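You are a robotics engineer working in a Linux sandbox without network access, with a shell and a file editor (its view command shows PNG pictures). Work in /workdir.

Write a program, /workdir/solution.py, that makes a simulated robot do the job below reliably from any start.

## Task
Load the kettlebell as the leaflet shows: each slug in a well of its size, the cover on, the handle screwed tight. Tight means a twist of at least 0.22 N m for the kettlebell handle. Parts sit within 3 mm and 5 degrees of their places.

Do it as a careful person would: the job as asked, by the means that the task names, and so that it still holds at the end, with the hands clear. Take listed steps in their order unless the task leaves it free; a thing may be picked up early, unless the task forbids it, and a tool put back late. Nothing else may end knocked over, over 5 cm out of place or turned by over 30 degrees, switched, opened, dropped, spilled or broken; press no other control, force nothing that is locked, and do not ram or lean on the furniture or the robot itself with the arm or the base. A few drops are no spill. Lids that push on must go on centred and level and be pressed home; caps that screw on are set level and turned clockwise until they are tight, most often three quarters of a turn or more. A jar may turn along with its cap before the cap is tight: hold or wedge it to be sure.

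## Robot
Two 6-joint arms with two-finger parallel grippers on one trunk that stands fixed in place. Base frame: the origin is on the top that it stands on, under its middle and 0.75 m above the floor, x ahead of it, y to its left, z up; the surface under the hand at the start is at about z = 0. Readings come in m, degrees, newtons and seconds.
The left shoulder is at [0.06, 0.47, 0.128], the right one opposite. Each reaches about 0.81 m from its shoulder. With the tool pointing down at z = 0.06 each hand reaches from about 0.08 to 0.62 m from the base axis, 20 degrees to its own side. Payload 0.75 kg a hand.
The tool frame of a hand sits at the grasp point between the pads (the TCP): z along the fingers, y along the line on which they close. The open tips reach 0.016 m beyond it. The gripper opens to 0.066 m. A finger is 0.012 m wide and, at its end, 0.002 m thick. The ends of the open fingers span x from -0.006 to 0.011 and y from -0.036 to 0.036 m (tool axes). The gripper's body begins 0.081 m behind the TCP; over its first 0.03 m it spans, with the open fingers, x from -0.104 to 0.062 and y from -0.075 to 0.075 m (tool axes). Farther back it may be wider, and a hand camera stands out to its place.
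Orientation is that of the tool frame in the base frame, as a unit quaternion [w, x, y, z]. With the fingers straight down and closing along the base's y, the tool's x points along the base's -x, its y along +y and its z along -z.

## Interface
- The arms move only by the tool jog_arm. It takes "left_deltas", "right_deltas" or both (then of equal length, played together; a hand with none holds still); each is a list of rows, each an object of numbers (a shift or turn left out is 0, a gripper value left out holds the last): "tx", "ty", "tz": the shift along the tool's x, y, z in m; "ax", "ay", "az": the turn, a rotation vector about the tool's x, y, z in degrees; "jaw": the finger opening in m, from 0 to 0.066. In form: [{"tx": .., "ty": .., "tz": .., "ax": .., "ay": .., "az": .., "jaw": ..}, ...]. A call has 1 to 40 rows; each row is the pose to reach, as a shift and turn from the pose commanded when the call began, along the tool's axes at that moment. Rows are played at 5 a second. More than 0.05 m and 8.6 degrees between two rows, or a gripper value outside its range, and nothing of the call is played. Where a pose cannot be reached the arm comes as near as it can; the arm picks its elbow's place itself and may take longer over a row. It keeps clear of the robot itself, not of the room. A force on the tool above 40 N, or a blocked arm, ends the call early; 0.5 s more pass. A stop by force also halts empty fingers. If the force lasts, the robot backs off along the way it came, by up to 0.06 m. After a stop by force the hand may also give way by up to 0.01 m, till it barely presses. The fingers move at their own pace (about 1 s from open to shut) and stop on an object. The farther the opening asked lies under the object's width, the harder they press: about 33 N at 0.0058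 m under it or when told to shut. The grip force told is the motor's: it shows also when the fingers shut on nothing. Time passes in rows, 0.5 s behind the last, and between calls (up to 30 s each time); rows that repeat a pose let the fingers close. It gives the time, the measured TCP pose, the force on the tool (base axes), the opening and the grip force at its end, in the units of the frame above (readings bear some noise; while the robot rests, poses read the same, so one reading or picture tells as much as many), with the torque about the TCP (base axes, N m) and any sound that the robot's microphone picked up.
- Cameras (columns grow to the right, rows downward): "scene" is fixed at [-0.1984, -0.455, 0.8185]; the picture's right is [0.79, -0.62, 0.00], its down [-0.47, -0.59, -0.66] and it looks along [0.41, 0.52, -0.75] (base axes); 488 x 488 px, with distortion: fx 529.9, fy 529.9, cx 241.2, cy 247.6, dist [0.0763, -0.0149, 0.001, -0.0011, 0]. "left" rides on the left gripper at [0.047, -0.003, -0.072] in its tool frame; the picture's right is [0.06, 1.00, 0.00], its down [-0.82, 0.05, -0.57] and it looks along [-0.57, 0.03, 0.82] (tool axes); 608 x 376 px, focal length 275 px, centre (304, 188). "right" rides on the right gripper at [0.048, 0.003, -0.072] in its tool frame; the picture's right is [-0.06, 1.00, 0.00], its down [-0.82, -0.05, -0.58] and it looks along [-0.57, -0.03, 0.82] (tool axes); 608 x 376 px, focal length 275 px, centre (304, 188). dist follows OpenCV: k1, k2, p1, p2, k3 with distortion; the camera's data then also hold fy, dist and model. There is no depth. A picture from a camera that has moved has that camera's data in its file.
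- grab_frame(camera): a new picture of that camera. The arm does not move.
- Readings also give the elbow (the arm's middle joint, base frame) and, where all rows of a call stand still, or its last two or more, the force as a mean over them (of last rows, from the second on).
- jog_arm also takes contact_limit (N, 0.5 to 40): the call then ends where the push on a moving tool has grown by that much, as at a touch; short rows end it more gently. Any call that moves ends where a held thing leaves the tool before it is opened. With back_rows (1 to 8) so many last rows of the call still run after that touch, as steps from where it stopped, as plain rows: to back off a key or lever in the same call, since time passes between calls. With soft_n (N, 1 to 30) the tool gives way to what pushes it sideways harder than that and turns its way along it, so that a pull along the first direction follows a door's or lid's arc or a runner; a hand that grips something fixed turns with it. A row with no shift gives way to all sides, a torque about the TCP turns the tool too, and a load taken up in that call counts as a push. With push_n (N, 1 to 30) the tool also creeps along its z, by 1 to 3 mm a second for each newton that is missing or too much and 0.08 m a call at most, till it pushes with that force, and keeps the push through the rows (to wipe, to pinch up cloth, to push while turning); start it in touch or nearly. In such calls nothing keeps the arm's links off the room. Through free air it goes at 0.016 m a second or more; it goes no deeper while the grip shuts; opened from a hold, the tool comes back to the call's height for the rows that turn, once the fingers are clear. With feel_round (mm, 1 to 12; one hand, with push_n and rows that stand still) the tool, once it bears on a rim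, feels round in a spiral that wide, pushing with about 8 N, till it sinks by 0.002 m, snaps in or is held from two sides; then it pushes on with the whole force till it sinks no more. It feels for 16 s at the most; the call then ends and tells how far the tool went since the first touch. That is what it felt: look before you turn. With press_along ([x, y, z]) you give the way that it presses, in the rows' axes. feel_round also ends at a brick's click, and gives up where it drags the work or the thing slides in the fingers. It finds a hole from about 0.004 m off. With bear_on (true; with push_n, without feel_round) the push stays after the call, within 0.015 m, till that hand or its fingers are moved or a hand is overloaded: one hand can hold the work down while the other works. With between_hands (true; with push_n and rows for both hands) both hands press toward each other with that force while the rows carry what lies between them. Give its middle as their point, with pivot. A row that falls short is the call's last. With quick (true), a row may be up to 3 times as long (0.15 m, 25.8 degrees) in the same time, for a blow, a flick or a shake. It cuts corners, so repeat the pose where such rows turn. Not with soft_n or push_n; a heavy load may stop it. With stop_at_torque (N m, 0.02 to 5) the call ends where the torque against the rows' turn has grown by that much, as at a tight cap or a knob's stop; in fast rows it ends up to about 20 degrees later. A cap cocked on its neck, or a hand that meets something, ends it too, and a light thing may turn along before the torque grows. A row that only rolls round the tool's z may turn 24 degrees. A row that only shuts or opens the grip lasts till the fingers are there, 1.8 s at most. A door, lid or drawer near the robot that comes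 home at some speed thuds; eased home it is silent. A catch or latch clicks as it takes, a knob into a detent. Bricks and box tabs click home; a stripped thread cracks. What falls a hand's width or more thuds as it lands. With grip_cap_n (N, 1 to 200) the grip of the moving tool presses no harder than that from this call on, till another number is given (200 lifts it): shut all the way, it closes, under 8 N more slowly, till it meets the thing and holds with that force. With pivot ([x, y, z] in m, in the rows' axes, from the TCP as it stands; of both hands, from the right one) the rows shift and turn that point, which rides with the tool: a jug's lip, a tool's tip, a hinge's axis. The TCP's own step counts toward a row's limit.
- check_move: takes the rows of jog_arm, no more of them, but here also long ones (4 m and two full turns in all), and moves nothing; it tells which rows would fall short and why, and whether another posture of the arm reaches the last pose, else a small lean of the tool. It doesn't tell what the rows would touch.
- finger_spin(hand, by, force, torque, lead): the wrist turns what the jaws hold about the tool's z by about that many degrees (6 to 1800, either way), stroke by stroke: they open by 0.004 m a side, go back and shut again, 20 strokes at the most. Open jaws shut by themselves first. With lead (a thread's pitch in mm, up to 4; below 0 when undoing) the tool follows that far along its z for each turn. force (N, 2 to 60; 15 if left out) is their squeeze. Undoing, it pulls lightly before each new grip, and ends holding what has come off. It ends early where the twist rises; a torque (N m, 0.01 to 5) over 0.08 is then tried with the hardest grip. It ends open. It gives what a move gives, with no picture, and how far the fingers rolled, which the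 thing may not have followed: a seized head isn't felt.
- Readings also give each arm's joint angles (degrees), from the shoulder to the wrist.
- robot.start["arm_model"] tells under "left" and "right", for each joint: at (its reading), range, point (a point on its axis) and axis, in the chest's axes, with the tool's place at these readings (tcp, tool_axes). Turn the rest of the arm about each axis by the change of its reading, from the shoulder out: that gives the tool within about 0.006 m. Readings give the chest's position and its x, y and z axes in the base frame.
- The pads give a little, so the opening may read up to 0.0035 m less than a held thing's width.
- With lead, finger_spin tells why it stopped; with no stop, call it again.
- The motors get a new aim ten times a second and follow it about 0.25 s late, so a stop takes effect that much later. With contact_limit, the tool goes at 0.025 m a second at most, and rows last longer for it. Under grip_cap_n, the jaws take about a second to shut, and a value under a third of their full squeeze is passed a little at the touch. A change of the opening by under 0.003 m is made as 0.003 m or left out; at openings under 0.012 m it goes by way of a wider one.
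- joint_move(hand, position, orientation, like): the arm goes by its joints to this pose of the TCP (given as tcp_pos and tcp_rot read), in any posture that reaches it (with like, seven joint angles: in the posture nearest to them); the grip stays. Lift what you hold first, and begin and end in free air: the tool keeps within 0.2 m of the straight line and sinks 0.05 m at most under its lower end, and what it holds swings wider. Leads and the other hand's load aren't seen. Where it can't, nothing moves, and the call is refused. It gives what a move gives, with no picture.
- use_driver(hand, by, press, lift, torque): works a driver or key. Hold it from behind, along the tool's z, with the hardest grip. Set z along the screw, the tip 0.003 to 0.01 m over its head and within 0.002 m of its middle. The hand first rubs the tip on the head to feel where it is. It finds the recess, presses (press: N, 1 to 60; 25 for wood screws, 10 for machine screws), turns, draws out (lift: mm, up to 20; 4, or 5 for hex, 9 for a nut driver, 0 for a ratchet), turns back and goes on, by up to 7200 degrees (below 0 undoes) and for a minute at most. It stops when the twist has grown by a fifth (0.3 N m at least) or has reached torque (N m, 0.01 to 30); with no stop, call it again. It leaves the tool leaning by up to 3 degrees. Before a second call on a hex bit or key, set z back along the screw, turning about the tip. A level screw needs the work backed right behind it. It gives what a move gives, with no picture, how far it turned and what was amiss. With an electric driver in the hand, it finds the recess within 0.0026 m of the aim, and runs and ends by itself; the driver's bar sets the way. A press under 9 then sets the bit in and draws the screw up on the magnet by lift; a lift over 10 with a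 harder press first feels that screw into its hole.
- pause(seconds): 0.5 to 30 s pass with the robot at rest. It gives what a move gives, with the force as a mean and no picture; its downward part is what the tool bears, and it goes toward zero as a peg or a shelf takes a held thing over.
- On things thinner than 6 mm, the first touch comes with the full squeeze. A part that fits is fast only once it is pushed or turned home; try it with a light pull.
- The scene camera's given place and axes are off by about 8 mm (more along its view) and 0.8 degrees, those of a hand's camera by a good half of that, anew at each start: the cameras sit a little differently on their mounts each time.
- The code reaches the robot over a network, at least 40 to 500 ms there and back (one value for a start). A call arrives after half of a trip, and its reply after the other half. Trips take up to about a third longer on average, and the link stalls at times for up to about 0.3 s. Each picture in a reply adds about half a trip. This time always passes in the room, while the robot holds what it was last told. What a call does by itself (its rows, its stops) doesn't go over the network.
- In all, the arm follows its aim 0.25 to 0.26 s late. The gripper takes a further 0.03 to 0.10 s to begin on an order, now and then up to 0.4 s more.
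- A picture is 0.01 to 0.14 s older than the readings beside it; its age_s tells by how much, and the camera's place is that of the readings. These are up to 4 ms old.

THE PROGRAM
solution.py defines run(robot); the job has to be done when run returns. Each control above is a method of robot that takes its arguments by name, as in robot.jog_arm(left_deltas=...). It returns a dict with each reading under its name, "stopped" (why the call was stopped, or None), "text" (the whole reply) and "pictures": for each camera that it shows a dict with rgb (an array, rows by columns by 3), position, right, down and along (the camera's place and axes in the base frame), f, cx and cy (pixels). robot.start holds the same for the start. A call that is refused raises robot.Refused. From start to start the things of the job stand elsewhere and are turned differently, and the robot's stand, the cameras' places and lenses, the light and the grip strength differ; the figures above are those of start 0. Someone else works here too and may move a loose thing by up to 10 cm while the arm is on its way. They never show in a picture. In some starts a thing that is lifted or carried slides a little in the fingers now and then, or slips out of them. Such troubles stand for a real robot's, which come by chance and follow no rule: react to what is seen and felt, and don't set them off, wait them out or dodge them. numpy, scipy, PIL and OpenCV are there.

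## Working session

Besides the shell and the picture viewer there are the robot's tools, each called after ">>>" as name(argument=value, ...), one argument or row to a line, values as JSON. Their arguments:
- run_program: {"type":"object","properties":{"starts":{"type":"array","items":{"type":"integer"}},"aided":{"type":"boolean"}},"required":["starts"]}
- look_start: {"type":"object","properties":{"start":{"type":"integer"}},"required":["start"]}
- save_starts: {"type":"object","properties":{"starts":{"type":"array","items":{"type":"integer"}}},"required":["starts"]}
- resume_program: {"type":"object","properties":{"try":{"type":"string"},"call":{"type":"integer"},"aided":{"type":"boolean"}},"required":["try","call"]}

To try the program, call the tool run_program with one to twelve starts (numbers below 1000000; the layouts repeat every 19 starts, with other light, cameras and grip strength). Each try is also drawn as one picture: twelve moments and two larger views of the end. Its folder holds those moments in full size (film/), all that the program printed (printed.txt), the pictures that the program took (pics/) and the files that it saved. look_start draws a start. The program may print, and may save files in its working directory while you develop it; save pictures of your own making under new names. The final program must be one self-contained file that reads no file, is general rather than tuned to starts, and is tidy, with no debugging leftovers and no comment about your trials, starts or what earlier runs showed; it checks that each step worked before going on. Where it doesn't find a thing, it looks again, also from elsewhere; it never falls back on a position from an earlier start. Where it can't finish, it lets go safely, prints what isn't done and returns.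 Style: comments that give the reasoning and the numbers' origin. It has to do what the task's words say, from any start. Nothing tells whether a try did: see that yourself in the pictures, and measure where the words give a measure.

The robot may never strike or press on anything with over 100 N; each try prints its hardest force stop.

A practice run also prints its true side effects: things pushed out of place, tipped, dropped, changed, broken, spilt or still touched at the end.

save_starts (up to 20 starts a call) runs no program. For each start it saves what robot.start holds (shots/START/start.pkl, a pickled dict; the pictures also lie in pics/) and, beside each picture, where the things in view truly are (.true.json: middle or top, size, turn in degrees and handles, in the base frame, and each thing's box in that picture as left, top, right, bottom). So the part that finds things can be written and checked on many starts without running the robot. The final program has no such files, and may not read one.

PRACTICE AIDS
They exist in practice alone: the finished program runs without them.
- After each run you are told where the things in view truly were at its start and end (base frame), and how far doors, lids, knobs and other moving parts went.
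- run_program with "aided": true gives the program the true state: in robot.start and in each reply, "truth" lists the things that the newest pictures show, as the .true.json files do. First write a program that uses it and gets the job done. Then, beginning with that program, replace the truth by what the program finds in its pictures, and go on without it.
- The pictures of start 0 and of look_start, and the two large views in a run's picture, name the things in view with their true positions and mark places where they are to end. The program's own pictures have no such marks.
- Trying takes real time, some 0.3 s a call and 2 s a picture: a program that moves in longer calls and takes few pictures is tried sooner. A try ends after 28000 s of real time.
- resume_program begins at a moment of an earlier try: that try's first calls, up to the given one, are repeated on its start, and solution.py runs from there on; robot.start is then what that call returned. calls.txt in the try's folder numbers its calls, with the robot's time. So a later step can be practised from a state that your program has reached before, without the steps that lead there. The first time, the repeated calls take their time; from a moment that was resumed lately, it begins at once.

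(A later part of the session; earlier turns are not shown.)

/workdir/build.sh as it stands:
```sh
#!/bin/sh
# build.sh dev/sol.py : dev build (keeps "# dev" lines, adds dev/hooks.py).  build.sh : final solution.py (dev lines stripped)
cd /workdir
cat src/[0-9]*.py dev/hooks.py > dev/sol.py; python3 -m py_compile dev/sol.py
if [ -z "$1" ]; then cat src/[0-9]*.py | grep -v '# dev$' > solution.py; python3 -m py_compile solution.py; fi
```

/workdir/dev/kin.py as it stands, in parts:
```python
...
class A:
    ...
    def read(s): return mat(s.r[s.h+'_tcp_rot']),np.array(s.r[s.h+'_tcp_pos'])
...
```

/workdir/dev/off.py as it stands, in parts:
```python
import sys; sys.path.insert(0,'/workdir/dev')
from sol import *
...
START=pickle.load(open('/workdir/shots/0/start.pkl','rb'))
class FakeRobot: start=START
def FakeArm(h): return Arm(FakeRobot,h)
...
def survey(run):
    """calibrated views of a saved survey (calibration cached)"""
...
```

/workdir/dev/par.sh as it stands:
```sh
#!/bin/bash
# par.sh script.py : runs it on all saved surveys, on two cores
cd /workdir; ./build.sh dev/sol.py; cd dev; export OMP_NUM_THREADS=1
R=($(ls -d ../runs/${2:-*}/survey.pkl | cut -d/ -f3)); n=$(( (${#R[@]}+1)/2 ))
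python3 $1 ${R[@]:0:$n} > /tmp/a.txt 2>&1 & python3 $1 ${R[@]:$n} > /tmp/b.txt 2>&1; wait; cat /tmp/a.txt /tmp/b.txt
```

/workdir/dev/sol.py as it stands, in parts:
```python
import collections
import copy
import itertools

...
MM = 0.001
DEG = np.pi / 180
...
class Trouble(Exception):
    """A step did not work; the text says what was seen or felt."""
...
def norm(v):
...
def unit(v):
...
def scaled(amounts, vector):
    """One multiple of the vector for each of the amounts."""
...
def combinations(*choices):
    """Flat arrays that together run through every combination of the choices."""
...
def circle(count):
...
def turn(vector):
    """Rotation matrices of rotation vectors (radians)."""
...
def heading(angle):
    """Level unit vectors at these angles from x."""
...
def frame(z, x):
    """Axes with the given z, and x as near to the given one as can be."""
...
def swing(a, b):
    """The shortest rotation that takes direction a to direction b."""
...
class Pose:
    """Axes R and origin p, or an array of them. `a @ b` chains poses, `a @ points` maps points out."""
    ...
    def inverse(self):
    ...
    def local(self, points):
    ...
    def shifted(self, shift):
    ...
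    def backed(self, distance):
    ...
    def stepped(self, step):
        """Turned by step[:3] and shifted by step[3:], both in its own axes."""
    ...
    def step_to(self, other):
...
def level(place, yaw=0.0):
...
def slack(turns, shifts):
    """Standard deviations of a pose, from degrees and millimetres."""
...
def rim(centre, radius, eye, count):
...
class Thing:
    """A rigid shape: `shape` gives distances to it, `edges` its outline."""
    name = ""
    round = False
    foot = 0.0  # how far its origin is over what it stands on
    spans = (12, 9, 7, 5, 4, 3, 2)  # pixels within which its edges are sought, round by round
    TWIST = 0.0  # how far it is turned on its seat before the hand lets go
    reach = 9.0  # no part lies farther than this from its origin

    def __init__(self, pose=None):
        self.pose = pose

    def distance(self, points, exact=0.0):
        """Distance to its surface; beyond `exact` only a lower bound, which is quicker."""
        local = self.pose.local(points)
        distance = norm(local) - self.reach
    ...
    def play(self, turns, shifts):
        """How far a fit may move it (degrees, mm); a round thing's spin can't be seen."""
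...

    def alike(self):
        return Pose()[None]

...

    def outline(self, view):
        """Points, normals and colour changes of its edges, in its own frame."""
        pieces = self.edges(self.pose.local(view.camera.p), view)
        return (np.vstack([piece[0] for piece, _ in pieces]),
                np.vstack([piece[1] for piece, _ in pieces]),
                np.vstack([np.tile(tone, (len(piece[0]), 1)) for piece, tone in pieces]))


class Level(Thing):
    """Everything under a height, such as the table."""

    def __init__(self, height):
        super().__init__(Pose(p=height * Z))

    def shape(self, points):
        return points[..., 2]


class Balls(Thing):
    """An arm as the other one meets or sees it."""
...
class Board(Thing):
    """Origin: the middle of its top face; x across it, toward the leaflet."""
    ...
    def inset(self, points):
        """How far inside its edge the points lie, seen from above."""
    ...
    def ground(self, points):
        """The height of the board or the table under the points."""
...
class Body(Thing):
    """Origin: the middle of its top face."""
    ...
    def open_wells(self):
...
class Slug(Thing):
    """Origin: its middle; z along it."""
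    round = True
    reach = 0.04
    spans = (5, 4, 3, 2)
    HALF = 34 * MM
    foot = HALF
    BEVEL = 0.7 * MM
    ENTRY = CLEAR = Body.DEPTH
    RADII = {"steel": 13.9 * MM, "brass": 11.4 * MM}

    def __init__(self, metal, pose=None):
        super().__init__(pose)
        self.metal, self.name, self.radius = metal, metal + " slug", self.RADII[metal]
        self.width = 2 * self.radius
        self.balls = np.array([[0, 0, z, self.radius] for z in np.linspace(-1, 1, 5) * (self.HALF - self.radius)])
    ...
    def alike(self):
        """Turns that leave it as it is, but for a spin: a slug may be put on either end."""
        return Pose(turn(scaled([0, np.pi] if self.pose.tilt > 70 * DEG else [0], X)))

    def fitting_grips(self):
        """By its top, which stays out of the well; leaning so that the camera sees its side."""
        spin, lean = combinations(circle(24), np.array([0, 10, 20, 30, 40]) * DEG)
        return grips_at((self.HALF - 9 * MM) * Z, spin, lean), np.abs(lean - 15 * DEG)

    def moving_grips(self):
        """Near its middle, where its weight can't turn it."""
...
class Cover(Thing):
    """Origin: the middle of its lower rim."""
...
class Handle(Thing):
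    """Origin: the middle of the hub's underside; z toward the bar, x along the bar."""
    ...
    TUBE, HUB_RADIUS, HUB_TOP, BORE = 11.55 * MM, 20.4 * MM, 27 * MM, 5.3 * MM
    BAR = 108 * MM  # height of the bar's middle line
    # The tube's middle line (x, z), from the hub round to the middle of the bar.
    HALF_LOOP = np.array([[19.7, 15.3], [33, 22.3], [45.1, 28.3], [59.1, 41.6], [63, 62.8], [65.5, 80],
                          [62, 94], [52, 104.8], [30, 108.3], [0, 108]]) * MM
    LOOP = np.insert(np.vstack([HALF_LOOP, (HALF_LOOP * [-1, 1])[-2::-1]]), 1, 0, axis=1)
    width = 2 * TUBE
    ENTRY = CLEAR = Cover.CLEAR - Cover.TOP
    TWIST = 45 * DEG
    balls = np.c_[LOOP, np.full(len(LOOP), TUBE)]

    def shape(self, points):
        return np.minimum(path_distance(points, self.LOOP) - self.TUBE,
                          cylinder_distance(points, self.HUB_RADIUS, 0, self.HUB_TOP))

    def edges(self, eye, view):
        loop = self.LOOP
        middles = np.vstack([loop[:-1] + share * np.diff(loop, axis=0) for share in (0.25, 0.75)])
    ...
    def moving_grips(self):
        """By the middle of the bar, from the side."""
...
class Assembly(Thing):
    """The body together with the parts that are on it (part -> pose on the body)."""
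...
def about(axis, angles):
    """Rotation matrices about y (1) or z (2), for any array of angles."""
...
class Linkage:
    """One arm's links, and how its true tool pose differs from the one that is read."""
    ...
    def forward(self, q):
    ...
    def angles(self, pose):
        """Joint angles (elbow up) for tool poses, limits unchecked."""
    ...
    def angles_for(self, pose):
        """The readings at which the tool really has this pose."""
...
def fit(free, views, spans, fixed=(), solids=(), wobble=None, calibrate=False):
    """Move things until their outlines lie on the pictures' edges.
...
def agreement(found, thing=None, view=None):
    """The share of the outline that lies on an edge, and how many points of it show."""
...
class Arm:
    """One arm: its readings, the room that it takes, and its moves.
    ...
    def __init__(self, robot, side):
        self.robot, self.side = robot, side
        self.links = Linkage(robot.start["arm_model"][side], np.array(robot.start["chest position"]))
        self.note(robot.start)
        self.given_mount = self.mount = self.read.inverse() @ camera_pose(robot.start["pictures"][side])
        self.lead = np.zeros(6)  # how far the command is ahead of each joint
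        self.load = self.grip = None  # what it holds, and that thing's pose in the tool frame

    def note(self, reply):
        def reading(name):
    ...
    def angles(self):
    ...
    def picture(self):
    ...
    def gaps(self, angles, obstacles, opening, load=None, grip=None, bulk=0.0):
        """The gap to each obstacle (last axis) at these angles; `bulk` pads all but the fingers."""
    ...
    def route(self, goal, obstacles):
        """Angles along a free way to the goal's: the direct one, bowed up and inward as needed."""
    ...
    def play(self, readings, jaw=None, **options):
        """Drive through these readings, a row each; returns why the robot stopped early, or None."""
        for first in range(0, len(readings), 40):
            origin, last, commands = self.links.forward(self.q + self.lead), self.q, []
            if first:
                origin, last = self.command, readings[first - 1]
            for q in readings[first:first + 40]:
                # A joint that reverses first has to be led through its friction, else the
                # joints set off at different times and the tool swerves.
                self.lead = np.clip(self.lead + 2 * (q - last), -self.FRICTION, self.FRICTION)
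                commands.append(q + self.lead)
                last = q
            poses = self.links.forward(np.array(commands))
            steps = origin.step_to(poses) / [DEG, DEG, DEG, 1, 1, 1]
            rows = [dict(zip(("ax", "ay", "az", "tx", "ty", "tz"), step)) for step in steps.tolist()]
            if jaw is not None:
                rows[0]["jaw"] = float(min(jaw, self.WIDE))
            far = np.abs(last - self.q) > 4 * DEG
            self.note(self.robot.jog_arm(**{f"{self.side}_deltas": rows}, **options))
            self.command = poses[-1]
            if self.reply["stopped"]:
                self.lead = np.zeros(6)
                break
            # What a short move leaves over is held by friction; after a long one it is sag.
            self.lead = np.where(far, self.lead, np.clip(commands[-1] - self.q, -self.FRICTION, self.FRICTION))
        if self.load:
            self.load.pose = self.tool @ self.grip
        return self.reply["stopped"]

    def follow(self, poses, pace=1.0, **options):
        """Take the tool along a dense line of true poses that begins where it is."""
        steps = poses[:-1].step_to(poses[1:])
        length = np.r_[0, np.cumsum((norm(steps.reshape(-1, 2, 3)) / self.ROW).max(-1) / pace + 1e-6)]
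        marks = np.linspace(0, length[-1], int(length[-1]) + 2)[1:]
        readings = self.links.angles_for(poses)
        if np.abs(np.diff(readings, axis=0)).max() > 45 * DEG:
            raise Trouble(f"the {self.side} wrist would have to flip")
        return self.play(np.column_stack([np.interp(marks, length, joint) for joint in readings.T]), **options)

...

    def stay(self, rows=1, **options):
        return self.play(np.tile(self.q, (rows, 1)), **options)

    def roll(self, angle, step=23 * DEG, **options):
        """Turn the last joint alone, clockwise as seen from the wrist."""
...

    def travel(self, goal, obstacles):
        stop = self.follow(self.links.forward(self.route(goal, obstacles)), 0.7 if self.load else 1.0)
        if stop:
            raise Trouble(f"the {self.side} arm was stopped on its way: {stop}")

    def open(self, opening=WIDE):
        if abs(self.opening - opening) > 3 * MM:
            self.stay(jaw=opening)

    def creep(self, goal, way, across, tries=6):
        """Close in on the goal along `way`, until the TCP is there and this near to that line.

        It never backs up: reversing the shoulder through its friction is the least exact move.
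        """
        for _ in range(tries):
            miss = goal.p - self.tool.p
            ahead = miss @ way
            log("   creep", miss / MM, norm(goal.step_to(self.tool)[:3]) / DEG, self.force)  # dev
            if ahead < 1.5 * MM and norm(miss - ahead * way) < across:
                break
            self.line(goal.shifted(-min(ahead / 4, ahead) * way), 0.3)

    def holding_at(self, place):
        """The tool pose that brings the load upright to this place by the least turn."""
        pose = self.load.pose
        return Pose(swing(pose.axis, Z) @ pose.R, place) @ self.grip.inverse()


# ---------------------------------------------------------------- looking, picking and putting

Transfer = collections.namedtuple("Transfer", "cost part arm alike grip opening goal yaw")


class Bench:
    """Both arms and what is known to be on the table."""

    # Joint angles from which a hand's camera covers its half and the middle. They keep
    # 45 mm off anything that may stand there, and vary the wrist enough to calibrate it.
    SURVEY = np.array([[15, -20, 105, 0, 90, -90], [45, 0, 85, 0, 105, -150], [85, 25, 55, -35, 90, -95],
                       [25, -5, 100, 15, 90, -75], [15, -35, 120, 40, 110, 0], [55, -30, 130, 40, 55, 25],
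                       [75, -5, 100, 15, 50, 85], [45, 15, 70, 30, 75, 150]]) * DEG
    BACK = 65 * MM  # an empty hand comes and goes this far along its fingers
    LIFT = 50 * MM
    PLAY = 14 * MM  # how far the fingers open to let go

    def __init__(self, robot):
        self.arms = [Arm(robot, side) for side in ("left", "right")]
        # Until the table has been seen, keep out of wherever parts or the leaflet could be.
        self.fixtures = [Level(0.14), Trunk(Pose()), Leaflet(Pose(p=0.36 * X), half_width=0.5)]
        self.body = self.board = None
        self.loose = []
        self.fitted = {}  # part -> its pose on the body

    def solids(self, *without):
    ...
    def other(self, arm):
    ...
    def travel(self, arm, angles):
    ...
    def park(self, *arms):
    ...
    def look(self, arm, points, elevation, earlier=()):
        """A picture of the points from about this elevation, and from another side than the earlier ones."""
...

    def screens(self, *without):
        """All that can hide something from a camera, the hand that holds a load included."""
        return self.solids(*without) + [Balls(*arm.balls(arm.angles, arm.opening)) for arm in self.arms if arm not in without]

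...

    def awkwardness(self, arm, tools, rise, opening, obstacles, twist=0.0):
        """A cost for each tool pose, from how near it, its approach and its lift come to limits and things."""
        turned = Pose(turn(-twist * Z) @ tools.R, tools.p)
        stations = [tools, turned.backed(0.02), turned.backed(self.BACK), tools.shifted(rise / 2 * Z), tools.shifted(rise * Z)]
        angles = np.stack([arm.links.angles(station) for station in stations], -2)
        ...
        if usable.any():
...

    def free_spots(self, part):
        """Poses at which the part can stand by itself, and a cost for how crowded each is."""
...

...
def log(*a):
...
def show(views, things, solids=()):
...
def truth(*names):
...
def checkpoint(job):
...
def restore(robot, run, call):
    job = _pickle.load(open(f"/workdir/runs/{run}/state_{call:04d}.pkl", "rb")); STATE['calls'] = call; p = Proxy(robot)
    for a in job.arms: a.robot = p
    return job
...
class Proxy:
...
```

View /workdir/v/a.jpg

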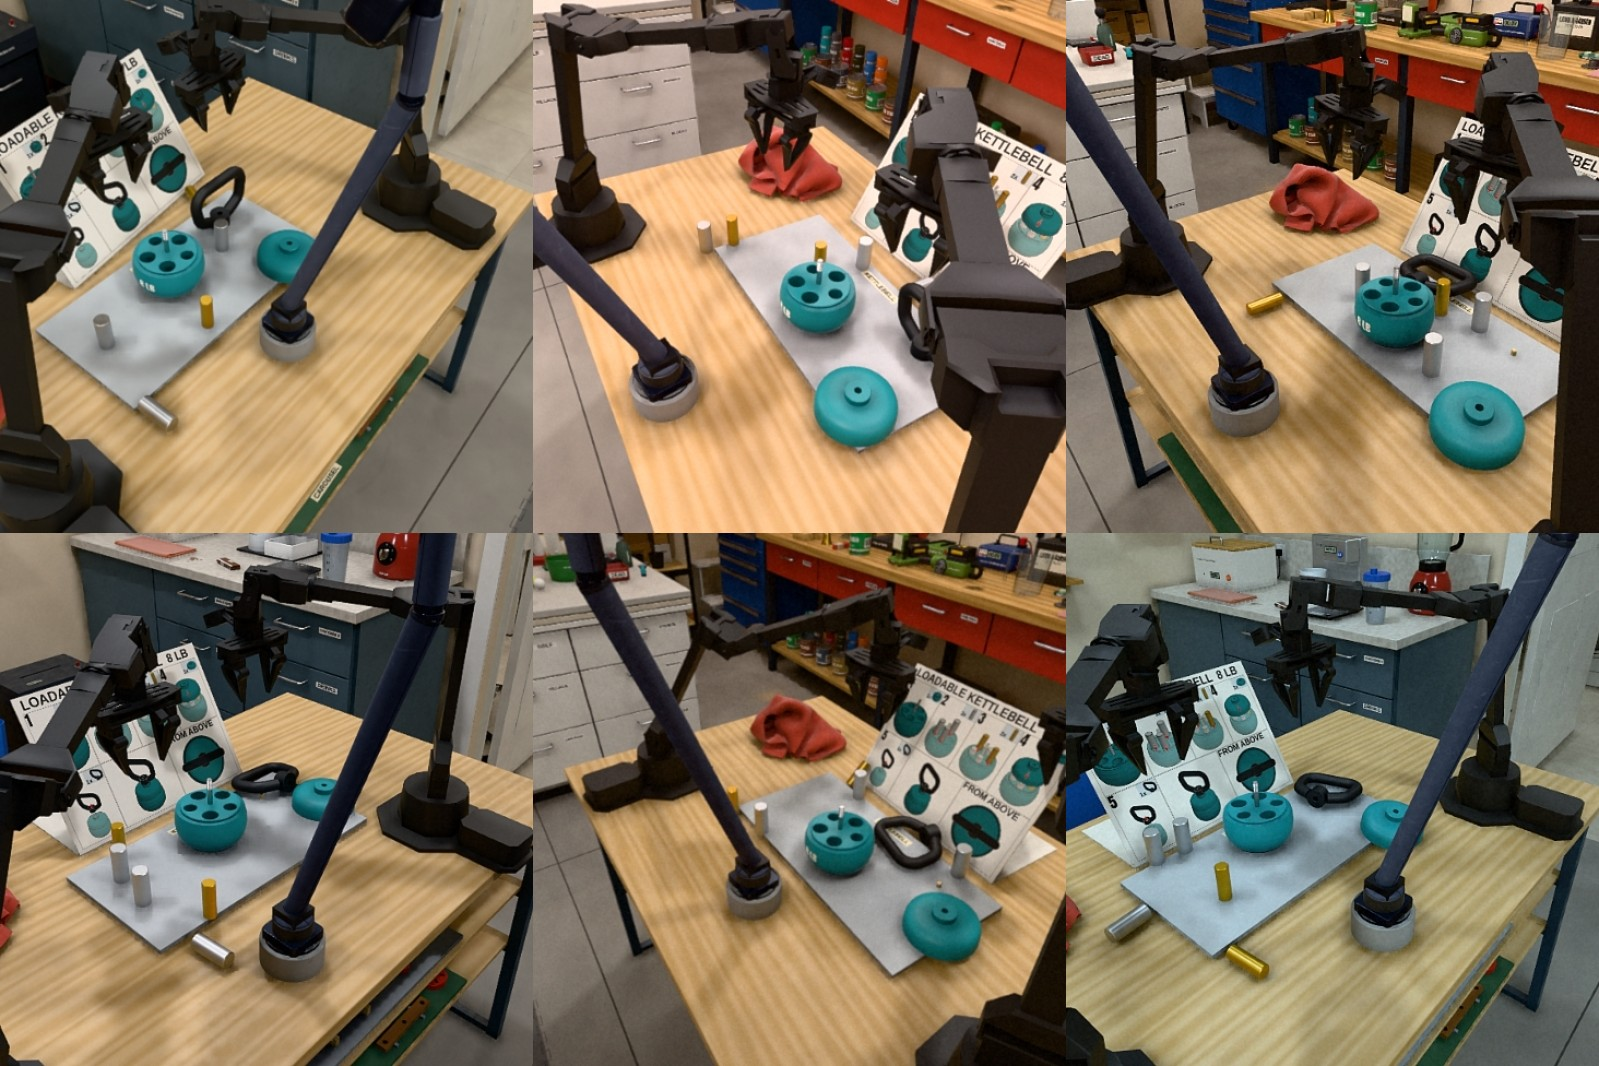

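```bash
cd /workdir && cp -r src /tmp/src_012 && git init -q 2>/dev/null; printf 'runs\nshots\nv\npics\nstart0\n__pycache__\n' > .gitignore; git add -A >/dev/null 2>&1; git commit -qm "before main loop" 2>&1 | tail -1
python3 - <<'E'
import re
def sub(f,a,b,n=1):
    s=open(f).read(); assert s.count(a)>=1,(f,a); assert n!=1 or s.count(a)==1,(f,a,s.count(a)); open(f,'w').write(s.replace(a,b))
open('/workdir/dev/ed.py','w').write('''def sub(f,a,b,n=1):
    import glob; f=glob.glob(f'/workdir/src/{f}*')[0] if isinstance(f,int) else f
    s=open(f).read(); assert s.count(a)==n,(f,a,s.count(a)); open(f,'w').write(s.replace(a,b))
def between(f,a,b,new):
    """replace from the start of a up to the start of b (None: end of file)"""
    import glob; f=glob.glob(f'/workdir/src/{f}*')[0]
    s=open(f).read(); assert s.count(a)==1,(f,a,s.count(a)); i=s.index(a); j=len(s) if b is None else s.index(b,i+1); open(f,'w').write(s[:i]+new+s[j:])
''')
import sys; sys.path.insert(0,'/workdir/dev')
from ed import *
# ---- things
sub(20,'''    foot = 0.0  # how far its origin is over what it stands on
''','')
sub(20,'''    TWIST = 0.0  # how far it is turned on its seat before the hand lets go
''','')
between(20,'''    def alike(self):
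        return Pose()[None]''','''    def outline(self, view):''','')
sub(20,'''class Level(Thing):''','''class Part(Thing):
    """A thing that goes on the body, upright, with its origin on its seat."""
    balls = None  # rows of x, y, z, radius that roughly fill it
    width = 0.0  # between the fingers
    ENTRY = 0.0  # at this height over its seat it enters its well or meets the stud
    CLEAR = 0.0  # from this height on it can be moved sideways
    PROUD = 0.0  # at this height it rests when it is let go
    TWIST = 0.0  # how far it is turned on its seat before that

    def alike(self):
        """Turns that leave it as it is, but for a spin."""
        return Pose()[None]

    def standing(self):
        """Its pose when it stands on the origin."""
        return Pose()

    def lying(self):
        """Its pose when it lies flat on the origin, the same side up as now."""
        return self.standing()


class Level(Thing):''')
for n in ('Slug','Cover','Handle'): sub(20,f'class {n}(Thing):',f'class {n}(Part):')
sub(20,'''    foot = HALF
''','')
sub(20,'''        """Turns that leave it as it is, but for a spin: a slug may be put on either end."""
        return Pose(turn(scaled([0, np.pi] if self.pose.tilt > 70 * DEG else [0], X)))
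''','''        """A slug may be put on either end."""
        return Pose(turn(scaled([0, np.pi] if self.pose.tilt > 70 * DEG else [0], X)))

    def standing(self):
        return Pose(p=self.HALF * Z)

    def lying(self):
        return Pose(swing(self.pose.R[2] * [1, 1, 0], Z), self.radius * Z)
''')
sub(20,'''    TWIST = 45 * DEG
''','''    PROUD = 6 * MM  # the length of its thread: four turns
    TWIST = 45 * DEG  # enough for the thread to catch
''')
sub(20,'''    def fitting_grips(self):
        """By the middle of the bar, over the hub."""''','''    def lying(self):
        """On the bar and the hub's upper rim."""
        slope = (self.HUB_RADIUS - self.TUBE) / (self.BAR - self.HUB_TOP)
        axes = turn(np.copysign(np.pi / 2 + slope, self.pose.R[2, 1]) * X)
        return Pose(axes, (self.TUBE + slope * self.BAR / 2) * Z).backed(self.BAR / 2)

    def fitting_grips(self):
        """By the middle of the bar, over the hub."""''')
# ---- arm
between(60,'''    def follow(self, poses''','''    def stay(self''','''    def follow(self, poses, pace):
        """Take the tool along a dense line of true poses that begins where it is."""
        steps = poses[:-1].step_to(poses[1:])
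        length = np.r_[0, np.cumsum((norm(steps.reshape(-1, 2, 3)) / self.ROW).max(-1) / pace + 1e-6)]
        marks = np.linspace(0, length[-1], int(length[-1]) + 2)[1:]
        readings = self.links.angles_for(poses)
        if np.abs(np.diff(readings, axis=0)).max() > 45 * DEG:
            raise Trouble(f"the {self.side} wrist would have to flip")
        stop = self.play(np.column_stack([np.interp(marks, length, joint) for joint in readings.T]))
        if self.load and not self.holds():
            raise Trouble(f"the {self.load.name} slipped out of the fingers")
        if stop:
            raise Trouble(f"the {self.side} arm was stopped: {stop}")

    def line(self, goal, pace):
        self.follow(self.tool.stepped(np.linspace(0, self.tool.step_to(goal), 12)), pace)

''')
between(60,'''    def travel(self, goal, obstacles):''',None,'''    def travel(self, goal, obstacles):
        self.follow(self.links.forward(self.route(goal, obstacles)), 0.7 if self.load else 1.0)

    def open(self, opening=WIDE):
        if abs(self.opening - opening) > 3 * MM:
            self.stay(jaw=opening)

    def creep(self, goal, way, across, tries=7):
        """Close in on the goal along `way`, until the TCP is there and this near to that line.

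        Reversing the shoulder through its friction may overshoot by 10 mm. So the
        first step, which may do that, stays as far short, and no step backs up.
        """
        short, owed = 10 * MM, 0.0
        for _ in range(tries):
            miss = goal.p - self.tool.p
            ahead = miss @ way
            log("   creep", miss / MM, norm(goal.step_to(self.tool)[:3]) / DEG, self.force, owed / MM)  # dev
            if ahead < 1.5 * MM and norm(miss - ahead * way) < across:
                break
            aim = goal.shifted(-min(max(ahead / 4, short), ahead) * way)
            self.line(aim, 0.3)
            # Each millimetre that the arm stays behind adds about a newton to its push.
            short, owed = 0.0, owed + (aim.p - self.tool.p) @ way
            if owed > 20 * MM:
                raise Trouble(f"something is in the way of the {self.side} hand")

    def holds(self):
        """Whether the load is still between the fingers; their pads give by up to 3.5 mm."""
        return self.load is not None and abs(self.opening - self.load.width) < 7 * MM

    def holding_at(self, goal):
        """The tool pose that gives the load this place and this side up, by the least turn."""
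        axes = self.load.pose.R
        return Pose(swing(axes @ goal.R[2], Z) @ axes, goal.p) @ self.grip.inverse()
''')
sub(60,'''        self.load = self.grip = None  # what it holds, and that thing's pose in the tool frame
''','''        self.load = self.grip = None  # what it holds, and that thing's pose in the tool frame
        self.source = None  # the tool pose at which it took the load
''')
sub(60,'''        for first in range(0, len(readings), 40):
            origin, last, commands = self.links.forward(self.q + self.lead), self.q, []
            if first:
                origin, last = self.command, readings[first - 1]
''','''        origin, last = self.links.forward(self.q + self.lead), self.q
        for first in range(0, len(readings), 40):
            commands = []
''')
sub(60,'''            self.command = poses[-1]
''','''            origin = poses[-1]
''')
# ---- bench
sub(70,'"cost part arm alike grip opening goal yaw"','"cost part arm alike grip opening goal"')
between(70,'''    def screens(self''','''    def awkwardness''','''    def look_round(self, arm, middle, elevation=20 * DEG):
        """Two pictures of a place from sides at right angles, by default low enough to show a gap there."""
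        points = middle + 0.07 * heading(circle(8))
        first = self.look(arm, points, elevation)
        return [first, self.look(arm, points, elevation, [first])]

    def screens(self, views, *without):
        """All that can hide something in these views, the other arm included."""
        arms = [arm for arm in self.arms if all(view.arm is not arm for view in views)]
        return self.solids(*without) + [Balls(*arm.balls(arm.angles, arm.opening)) for arm in arms]

    def refit(self, part, views, turns, shifts, spans=(14, 10, 6, 4, 3, 2)):
        """Fit one part to new pictures; returns whether it is there."""
        seen, solids = copy.copy(part), self.screens(views, part)
        share, points = agreement(fit({seen: seen.play(turns, shifts)}, views, spans, solids=solids))
        log("refit", part.name, share, points, seen.pose.p / MM, seen.pose.tilt / DEG, "moved", (seen.pose.p - part.pose.p) / MM, norm(part.pose.step_to(seen.pose)[:3]) / DEG)  # dev
        show(views, [seen], solids)  # dev
        if share < self.AGREED or points < 8:
            return False
        part.pose = seen.pose
        return True

    def refit_on_body(self, part, views, turns, shifts, spans=(10, 8, 6, 4, 3, 2, 2)):
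        """Fit a part by where it appears beside the body, which cancels the errors of the camera's arm."""
        seen, whole = copy.copy(part), Assembly(self.body, self.fitted)
        whole.parts.pop(part, None)
        solids = self.screens(views, part, *whole.parts)
        found = fit({seen: seen.play(turns, shifts)}, views, spans, fixed=[whole], solids=solids, wobble=slack(0.7, 3))
        log("on body", part.name, agreement(found, seen), agreement(found, whole), (seen.pose.p - self.body.pose.p) / MM, seen.pose.tilt / DEG, "moved", (seen.pose.p - part.pose.p) / MM, norm(part.pose.step_to(seen.pose)[:3]) / DEG)  # dev
        show(views, [seen, whole], solids)  # dev
        if min(agreement(found, thing)[0] for thing in (seen, whole)) < self.AGREED:
            return False
        part.pose = seen.pose
        return True

    def follow_body(self, views, turns=2, spans=(8, 6, 4, 2, 2)):
        """Fit the body, with all that is on it, to new pictures; returns whether it is there."""
        whole = Assembly(self.body, self.fitted)
        solids = self.screens(views, *whole.parts)
        found = fit({whole: slack([0, 0, turns], [2, 2, 0])}, views, spans, fixed=[self.board], solids=solids,
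                    wobble=slack(0.3, 1.5))
        log("body", agreement(found, whole), self.body.pose.step_to(whole.pose)[2] / DEG, (whole.pose.p - self.body.pose.p)[:2] / MM, [v.wobble / U for v in views[:2]])  # dev
        show(views, [whole], solids)  # dev
        if agreement(found, whole)[0] < self.AGREED:
            return False
        self.place_body(whole.pose)
        return True

    def place_body(self, pose):
        self.body.pose = pose
        for part, place in self.fitted.items():
            part.pose = pose @ place

    # ---- planning

    def plan(self, part, grips, costs, places, place_costs, rest, hover, twist=0.0):
        """The cheapest Transfer of the part to one of the places, in the pose `rest` but turned at will."""
        obstacles = self.solids(part)
        goals = level(places[:, None], circle(24)) @ rest
        best, least = None, np.inf
        for arm, alike in itertools.product(self.arms, part.alike()):
            openings = np.minimum(part.width + np.array([30, 18, 9]) * MM, Arm.WIDE)
            picks = part.pose @ alike @ grips
            by_opening = [self.awkwardness(arm, picks, self.LIFT, opening, obstacles) + 0.3 * k ** 2
                          for k, opening in enumerate(openings)]
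            pick_costs = costs + np.min(by_opening, axis=0)
            for g in np.argsort(pick_costs):
                if pick_costs[g] + place_costs.min(initial=np.inf) >= least - 0.1:
                    break
                puts = goals @ grips[g]
                way = np.abs(arm.links.angles(puts) - arm.links.angles(picks[g])).sum(-1)
                total = pick_costs[g] + place_costs[:, None] + 0.1 * way
                hopeful = total < least
                total[hopeful] += self.awkwardness(arm, puts[hopeful], hover, part.width + self.PLAY, obstacles, twist)
                if total.min() < least:
                    least = total.min()
                    opening = openings[np.argmin(by_opening, axis=0)[g]]
                    goal = goals[np.unravel_index(total.argmin(), total.shape)]
                    best = Transfer(least, part, arm, alike, grips[g], opening, goal)
        return best

''')
between(70,'''    def free_spots(self, part):''',None,'''    def free_spots(self, part, rest):
        """Places at which the part can be left in this pose, and a cost for how crowded or far each is."""
        x, y = combinations(np.arange(-0.2, 0.11, 0.025), np.arange(-0.35, 0.36, 0.025))
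        places = self.board.pose @ np.c_[x, y, 0 * x]
        places[:, 2] = self.board.ground(places)
        middles, radii = rest @ part.balls[:, :3], part.balls[:, 3]
        extents = norm(middles[:, :2]) + radii
        footprint = extents[middles[:, 2] - radii < 5 * MM].max() + 10 * MM
        others = [thing for thing in self.solids(part, self.board) if not isinstance(thing, Level)]
        room = np.min([thing.distance(places + 0.03 * Z, exact=0.2) for thing in others], axis=0) - extents.max()
        flat = np.minimum(np.abs(self.board.inset(places)), norm(places - self.board.pose @ Board.PEG) - 0.01) > footprint
        costs = 20 * np.maximum(0.08 - room, 0) + 2 * norm(places - part.pose.p) + (places[:, 2] == 0)
        best = [i for i in np.argsort(costs) if flat[i] and room[i] > 0.025 and places[i, 0] > 0.08][:60]
        return places[best], costs[best]

    # ---- picking and putting

    def pick(self, transfer):
        arm, part = transfer.arm, transfer.part
        part.pose = part.pose @ transfer.alike
        log("PICK", part.name, part.pose.p / MM, "tilt", part.pose.tilt / DEG, "cost", transfer.cost, arm.side, "lean", 180 - (part.pose @ transfer.grip).tilt / DEG, 180 - (transfer.goal @ transfer.grip).tilt / DEG, "open", transfer.opening / MM, "to", transfer.goal.p / MM, transfer.goal.tilt / DEG)  # dev
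        self.park(self.other(arm))
        self.travel(arm, arm.links.angles((part.pose @ transfer.grip).backed(self.BACK)))
        # It may have been moved while the arm was on its way.
        if not self.refit(part, [arm.picture()], 1, 1, (6, 4, 3, 2)):
            raise Trouble(f"the {part.name} is not where it was")
        target = part.pose @ transfer.grip
        arm.open(transfer.opening)
        arm.creep(target, target.axis, 1.5 * MM)
        arm.stay(jaw=0)
        log("shut", arm.opening / MM, arm.reply[arm.side + "_gripper_force"], target.step_to(arm.tool) / U)  # dev
        # The fingers draw the part into their middle.
        arm.load, arm.source = part, arm.tool.stepped(arm.tool.step_to(target) * [1, 0, 1, 0, 1, 0])
        arm.grip = arm.source.inverse() @ part.pose
        if not arm.holds():
            raise Trouble(f"the fingers missed the {part.name}")
        arm.line(target.shifted(self.LIFT * Z), 0.25)
        log("lifted", arm.opening / MM, arm.force)  # dev

    def watcher(self, arm):
        """The arm whose camera shows this one's load: cover and handle are too large for its own."""
        return arm if isinstance(arm.load, Slug) else self.other(arm)

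    def measure(self, arm, over_body=False):
        """See how the load really lies in the hand."""
        part = arm.load
        if self.watcher(arm) is arm:
            views = [arm.picture()]
            if over_body and not self.follow_body(views):
                raise Trouble("the body is not where it was")
            seen = self.refit(part, views, 4, 3)
        else:
            views = self.look_round(self.other(arm), part.pose.p)
            seen = (self.refit_on_body if over_body else self.refit)(part, views, 4, 3)
        truth(part.name, "body")  # dev
        if not seen:
            raise Trouble(f"the {part.name} is not in the hand as expected")
        arm.grip = arm.tool.inverse() @ part.pose

    def put_down(self, arm, tool):
        """Lower the load to where it rests with the tool at this pose, and let go."""
        arm.creep(tool.shifted(4 * MM * Z), -Z, 3 * MM)
        arm.line(tool.shifted(-5 * MM * Z), 0.15)
        log("put", (arm.tool.p - tool.p) / MM, arm.load.pose.tilt / DEG, arm.force)  # dev
        self.release(arm)

    def release(self, arm):
        arm.stay(2, jaw=arm.opening + self.PLAY)
        arm.load = None
        arm.line(arm.tool.backed(self.BACK), 0.3)
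        arm.open()

    def move(self, transfer):
        """Take a part to another spot on the table."""
        arm, part, goal = transfer.arm, transfer.part, transfer.goal
        self.pick(transfer)
        watcher = self.watcher(arm)
        self.travel(arm, arm.links.angles((goal @ transfer.grip).shifted(self.LIFT * Z)))
        self.measure(arm)
        tool = arm.holding_at(goal)
        self.put_down(arm, tool)
        part.pose = Pose((tool @ arm.grip).R, np.r_[part.pose.p[:2], goal.p[2]])
        if not self.refit(part, [watcher.picture()], 1 + 3 * np.abs(goal.R[2]), 3.5 - 3 * np.abs(goal.R[2])):
            raise Trouble(f"the {part.name} did not stay as it was put")
        truth(part.name)  # dev

    def clear_hands(self):
        """After a trouble: put back what is held, and draw the fingers away from everything."""
        for arm in self.arms:
            if arm.holds():
                with contextlib.suppress(*self.troubles):
                    self.put_back(arm)
            with contextlib.suppress(*self.troubles):
                if not arm.holds():
                    arm.load = None
                    if arm.gaps(arm.angles, self.solids(), Arm.WIDE).min() < 12 * MM:
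                        self.release(arm)
                    arm.open()

    def put_back(self, arm):
        part = arm.load
        if self.body.distance(part.pose.p[None], exact=1)[0] < 0.04 and part.pose.p[2] > Body.HEIGHT - 0.03:
            arm.line(arm.tool.shifted(part.CLEAR * Z), 0.2)
        self.park(self.other(arm))
        self.travel(arm, arm.links.angles(arm.source.shifted(self.LIFT * Z)))
        self.put_down(arm, arm.source)
''')
sub(70,'''    PLAY = 14 * MM  # how far the fingers open to let go
''','''    PLAY = 14 * MM  # how far the fingers open to let go
    AGREED = 0.33  # share of an outline on edges: a thing in its place gives 0.4 to 0.9, clutter about 0.2
''')
sub(70,'''        self.arms = [Arm(robot, side) for side in ("left", "right")]
''','''        self.arms = [Arm(robot, side) for side in ("left", "right")]
        self.troubles = (Trouble, robot.Refused)
''')
sub(10,'import copy\n','import contextlib\nimport copy\n')
E
cat > src/80_job.py <<'E'


# ---------------------------------------------------------------- the job

class Job(Bench):
    PARTS = ["steel slug"] * 3 + ["brass slug"] * 2 + ["cover", "handle"]  # in the leaflet's order
    HOVER = 25 * MM
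    SLIDE = 7 * MM  # a slug slides this last bit by itself, or the fingertips would press on the body

    def missing(self):
        return collections.Counter(self.PARTS) - collections.Counter(part.name for part in self.fitted)

    def seats(self, part):
        """The free places on the body where the part belongs."""
        if isinstance(part, Slug):
            return np.array([well + (part.HALF - Body.DEPTH) * Z for well, radius in self.body.open_wells()
                             if 0 < radius - part.radius < 1.5 * MM])
        return scaled([Body.SHOULDER + Cover.TOP * isinstance(part, Handle)], Z)

    # ---- choosing the next step

    def plan_fitting(self, part):
        if part.pose.tilt > 30 * DEG:
            return None
        places = self.body.pose @ self.seats(part) + 10 * MM * Z
        return self.plan(part, *part.fitting_grips(), places, np.zeros(len(places)), Pose(),
                         part.CLEAR + self.HOVER - 10 * MM, part.TWIST)

    def plan_standing(self, part):
        return self.plan_move(part, part.standing(), self.plan_fitting)

    def plan_shifting(self, part):
        """For a part that lies where the hand has no room to lean, as it must to stand it up."""
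        return self.plan_move(part, part.lying(), self.plan_standing) if part.pose.tilt > 30 * DEG else None

    def plan_move(self, part, rest, onward):
        """A Transfer to a free spot, such that `onward` then finds a next step."""
        places, costs = self.free_spots(part, rest)
        before = part.pose
        for _ in range(6):
            transfer = self.plan(part, *part.moving_grips(), places, costs, rest, self.LIFT)
            if not transfer:
                break
            part.pose = transfer.goal
            works = onward(part)
            part.pose = before
            if works:
                return transfer
            costs[norm(places - (transfer.goal @ rest.inverse()).p) < 0.06] = np.inf
        return None

    def advance(self):
        """Fit the next part, or bring one into a place from which that can be done."""
        checkpoint(self)  # dev
        name = next(iter(self.missing()))
        parts = [part for part in self.loose if part.name == name]
        if not parts:
            raise Trouble(f"no {name} was found")
        for planner, step in ((self.plan_fitting, self.fit_part), (self.plan_standing, self.move),
                              (self.plan_shifting, self.move)):
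            transfers = list(filter(None, map(planner, parts)))
            if transfers:
                return step(min(transfers, key=lambda transfer: transfer.cost))
        raise Trouble(f"the {name} can't be reached")

    # ---- fitting a part

    def fit_part(self, transfer):
        arm, part = transfer.arm, transfer.part
        seat = min(self.seats(part), key=lambda seat: norm(self.body.pose @ seat - transfer.goal.p))
        self.pick(transfer)
        watcher = self.watcher(arm)
        arrival = Pose(transfer.goal.R, self.body.pose @ seat + (part.CLEAR + self.HOVER) * Z)
        self.travel(arm, arm.links.angles(arrival @ transfer.grip))
        try:
            self.insert(arm, seat)
        except Trouble:
            # If it slipped out over its seat, it may well have dropped into it.
            if arm.holds():
                raise
        self.release(arm)
        place = Pose(frame(Z, part.pose.R[:, 0] @ self.body.pose.R), seat + part.PROUD * Z)
        self.body.filled.append(seat)
        if not self.sits(part, place, watcher):
            self.body.filled.pop()
            raise Trouble(f"the {part.name} is not in its place")
        self.loose.remove(part)
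        self.fitted[part] = place
        self.place_body(self.body.pose)

    def insert(self, arm, seat):
        part = arm.load

        def over(height):
            return arm.holding_at(self.body.pose @ Pose(p=seat + height * Z))

        def height():
            return self.body.pose.local(part.pose.p)[2] - seat[2]

        for _ in range(5):
            arm.line(over(part.CLEAR + 18 * MM), 0.3)
            self.measure(arm, over_body=True)
            arm.creep(over(part.ENTRY + 3 * MM), -Z, 0.7 * MM)
            # The arm is so soft that it presses with under 10 N if the part catches on the rim.
            arm.line(over(part.ENTRY - 11 * MM), 0.1)
            log("in", (self.body.pose.local(part.pose.p) - seat) / MM - part.ENTRY / MM * Z, arm.force)  # dev
            if height() < part.ENTRY - 4 * MM:
                break
        else:
            raise Trouble(f"the {part.name} would not go in")
        if part.TWIST:
            hub = Pose(p=part.pose.p)
            twist = level(scaled(np.linspace(0, -2 * MM, 12), Z), np.linspace(0, -part.TWIST, 12))
            arm.follow(hub @ twist @ hub.inverse() @ arm.tool, 0.7)
        else:
            end = self.SLIDE if isinstance(part, Slug) else 0.0
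            for aim in (end + part.ENTRY / 3, end, end - 3 * MM):
                if height() > end + 2 * MM:
                    arm.line(over(aim), 0.15)
        log("home", (self.body.pose.local(part.pose.p) - seat) / MM, arm.force)  # dev

    def sits(self, part, place, arm):
        """Whether the part is within 3 mm and 5 degrees of its place, in one picture or else in better ones."""
        for elevation in (None, 20 * DEG, 40 * DEG):
            part.pose = wanted = self.body.pose @ place
            if elevation:
                self.park(self.other(arm))
            views = self.look_round(arm, wanted.p, elevation) if elevation else [arm.picture()]
            seen = self.refit_on_body(part, views, 2, np.array([0.5, 0.5, 4]), (8, 6, 4, 3, 2, 2))
            log("sits", seen, (part.pose.p - wanted.p) / MM, part.pose.tilt / DEG); truth(part.name, "body")  # dev
            if seen and norm(part.pose.p - wanted.p) < 3 * MM and part.pose.tilt < 5 * DEG:
                return True
        return False

    # ---- screwing the handle
    # The open fingers stand astride the bar and turn it like a fork. Unlike a grip,
    # they let the handle follow its thread and can't drag the body about.

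    RISE = 45 * MM  # lifts the fingertips clear over the bar
    BACKLASH = 50 * DEG  # from square to the bar until both open fingers touch it
    TIGHT = 0.3  # N m: the 0.22 that are asked, and a third more
    STROKES = 14  # half turns; the thread takes eight or nine

    def fork(self, handle):
        """A hand and its pose astride the bar, as upright as its reach allows."""
        bar = handle.pose @ (Handle.BAR * Z)
        arm = min(self.arms, key=lambda arm: norm(arm.links.shoulder - bar))
        back = unit((arm.links.shoulder - bar) * [1, 1, 0])
        for lean in np.arange(0, 25, 2) * DEG:
            pose = Pose(frame(-np.cos(lean) * Z - np.sin(lean) * back, back), bar).backed(-4 * MM)
            if arm.links.room(arm.links.angles(pose.backed(self.RISE))) > 0:
                return arm, pose
        raise Trouble("the handle is out of reach")

    def stroke(self, arm, handle, axis):
        """Half a turn at the most; returns whether the handle withstood the twist twice."""
        def rolled():
            return arm.links.sense * arm.q[5]

        checkpoint(self)  # dev
        # Under the cover the body is round, so the handle's turn stands for that of the whole.
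        if not self.follow_body([arm.picture()], 15, (30, 20, 12, 8, 4, 2, 2)):
            raise Trouble("the kettlebell is not where it was")
        truth("handle", "body")  # dev
        limit = Linkage.HIGH[5]
        bar = handle.pose.R[:, 0] @ arm.tool.R
        square = (rolled() + np.arctan2(bar[1], bar[0]) + limit) % np.pi - limit
        arm.roll(square - rolled())
        astride = Pose(frame(axis, arm.tool.R[:, 0]), handle.pose @ (Handle.BAR * Z)).backed(-4 * MM)
        arm.creep(astride, axis, 2 * MM, 3)
        # The stroke leaves room for a slow second try, since a jolt may stop the first.
        tight = (arm.roll(limit - 20 * DEG - square, 10 * DEG, stop_at_torque=self.TIGHT)
                 and arm.roll(20 * DEG, 1.5 * DEG, stop_at_torque=self.TIGHT))
        log("stroke", square / DEG, rolled() / DEG, tight, arm.torque @ arm.read.axis, arm.force, (arm.tool.p - astride.p) / MM)  # dev
        turned = max(rolled() - square - self.BACKLASH, 0)
        self.place_body(self.body.pose @ level(0 * Z, -turned))
        arm.roll(square + turned - rolled())
        arm.line(arm.tool.backed(self.RISE), 0.5)
        return bool(tight)

    def screw(self):
        handle = list(self.fitted)[-1]
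        arm, fork = self.fork(handle)
        self.park(self.other(arm))
        self.travel(arm, arm.links.angles(fork.backed(self.RISE)))
        log("FORK", arm.side, 180 - fork.tilt / DEG)  # dev
        if not any(self.stroke(arm, handle, fork.axis) for _ in range(self.STROKES)):
            raise Trouble("the handle does not get tight")
        # A handle that is cocked on its thread would be tight too, but with a gap under it.
        home = self.sits(handle, Pose(self.fitted[handle].R, self.seats(handle)[0]), arm)
        self.place_body(self.body.pose)
        if not home:
            raise Trouble("the handle is stuck above the cover")

    # ---- the whole job

    def work(self):
        """Go on from whatever state things are in; after a trouble, look anew."""
        for _ in range(10):
            try:
                self.survey(self.missing())
                while self.missing():
                    self.advance()
                self.screw()
                return True
            except self.troubles as trouble:
                print(f"Trouble: {trouble}.")
                log("TROUBLE", trouble, where(trouble))  # dev
                self.clear_hands()
        return False


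def run(robot):
    robot = Proxy(robot)  # dev
    job = Job(robot)
    done = job.work()
    with contextlib.suppress(*job.troubles):
        job.park()
    if done:
        print("The kettlebell is loaded and its handle is tight.")
    else:
        print("Not done:", ", ".join([f"{name} not fitted" for name in job.missing().elements()] + ["handle not tight"]))
E
cat >> dev/hooks.py <<'E'
def where(e):
    import traceback; return '>'.join(f.name for f in traceback.extract_tb(e.__traceback__)[1:])
Bench.__getstate__ = lambda s: {k: v for k, v in s.__dict__.items() if k != 'troubles'}
E
sed -i 's/    for a in job.arms: a.robot = p/    for a in job.arms: a.robot = p\n    job.troubles = (Trouble, robot.Refused)/' dev/hooks.py
sed -i 's/class FakeRobot: start=START/class FakeRobot: start=START; Refused=KeyboardInterrupt/' dev/off.py
sed -i 's/^Bench.refit=.*/Bench.refit=Bench.refit_on_body=Bench.follow_body=lambda *a,**k:True/' dev/dry.py
./build.sh dev/sol.py; time dev/par.sh dry.py
```

```text
bash: line 139: git: command not found
start20 stL10:0.1 stL20:0.2 stL60:2.5 stL10:0.3 brL10:0.2 brL10:0.4 coR0:0.3 haR90:3.8 haR13:0.8 165 342 10
start23 stL20:0.2 stR20:0.2 stL50:0.9 stL20:0.3 brR10:0.2 TROUBLE the brass slug can't be reached  90 174 4
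start24 stL20:0.1 stL10:0.3 stR80:2.9 stL50:0.9 stL10:0.3 brL10:0.2 brL20:0.4 coR8:0.6 haR19:0.9 164 334 17
start26 stL20:0.2 stL20:0.3 stL60:1.3 stL20:0.8 brL20:0.2 brL50:1.4 brR40:0.8 coR0:0.5 haR75:2.0 haR17:0.9 180 378 11
start30 stR10:0.1 stL10:0.2 stR10:0.2 brR20:0.2 brL50:1.5 brL20:0.3 coR8:0.7 TROUBLE the handle can't be reached  128 249 12
start31 stR20:0.3 stR20:0.3 stL90:1.6 stL60:1.0 stR20:0.3 brR10:0.2 brR20:0.3 coR0:0.2 TROUBLE the handle can't be reached  141 270 8
start32 stL10:0.2 stL20:0.2 stR60:3.2 stR20:0.2 brL10:0.2 brL60:1.3 brL20:0.3 coR0:0.3 haR13:0.8 164 323 9
start33 stL10:0.2 stR20:0.2 stL10:0.3 brL10:0.3 brL70:1.3 brL10:0.3 coR0:0.2 TROUBLE the handle can't be reached  127 242 7
start34 stL20:0.2 stL10:0.3 stL10:0.3 brL60:1.3 brL20:0.2 brL70:1.4 brL10:0.3 coR0:0.2 haR12:0.6 162 329 10
start37 stL10:0.1 stR10:0.2 stR20:0.2 brR10:0.2 brR20:0.3 coR0:0.2 haR94:3.9 haR6:0.4 150 312 7
start16 stL20:0.2 stL20:0.2 stL20:0.3 brL10:0.2 brL10:0.2 coR24:1.6 haL30:1.3 132 254 6
start17 stR10:0.2 stL20:0.2 stL10:0.3 brL10:0.3 brR0:0.4 coR0:0.2 haR13:0.7 133 265 6
start9 stR20:0.2 stL20:0.3 stL20:0.3 brL10:0.2 brL10:0.3 coR8:0.8 haR19:0.9 133 267 6
real	1m12.104s
user	1m43.225s
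sys	0m9.295s
```

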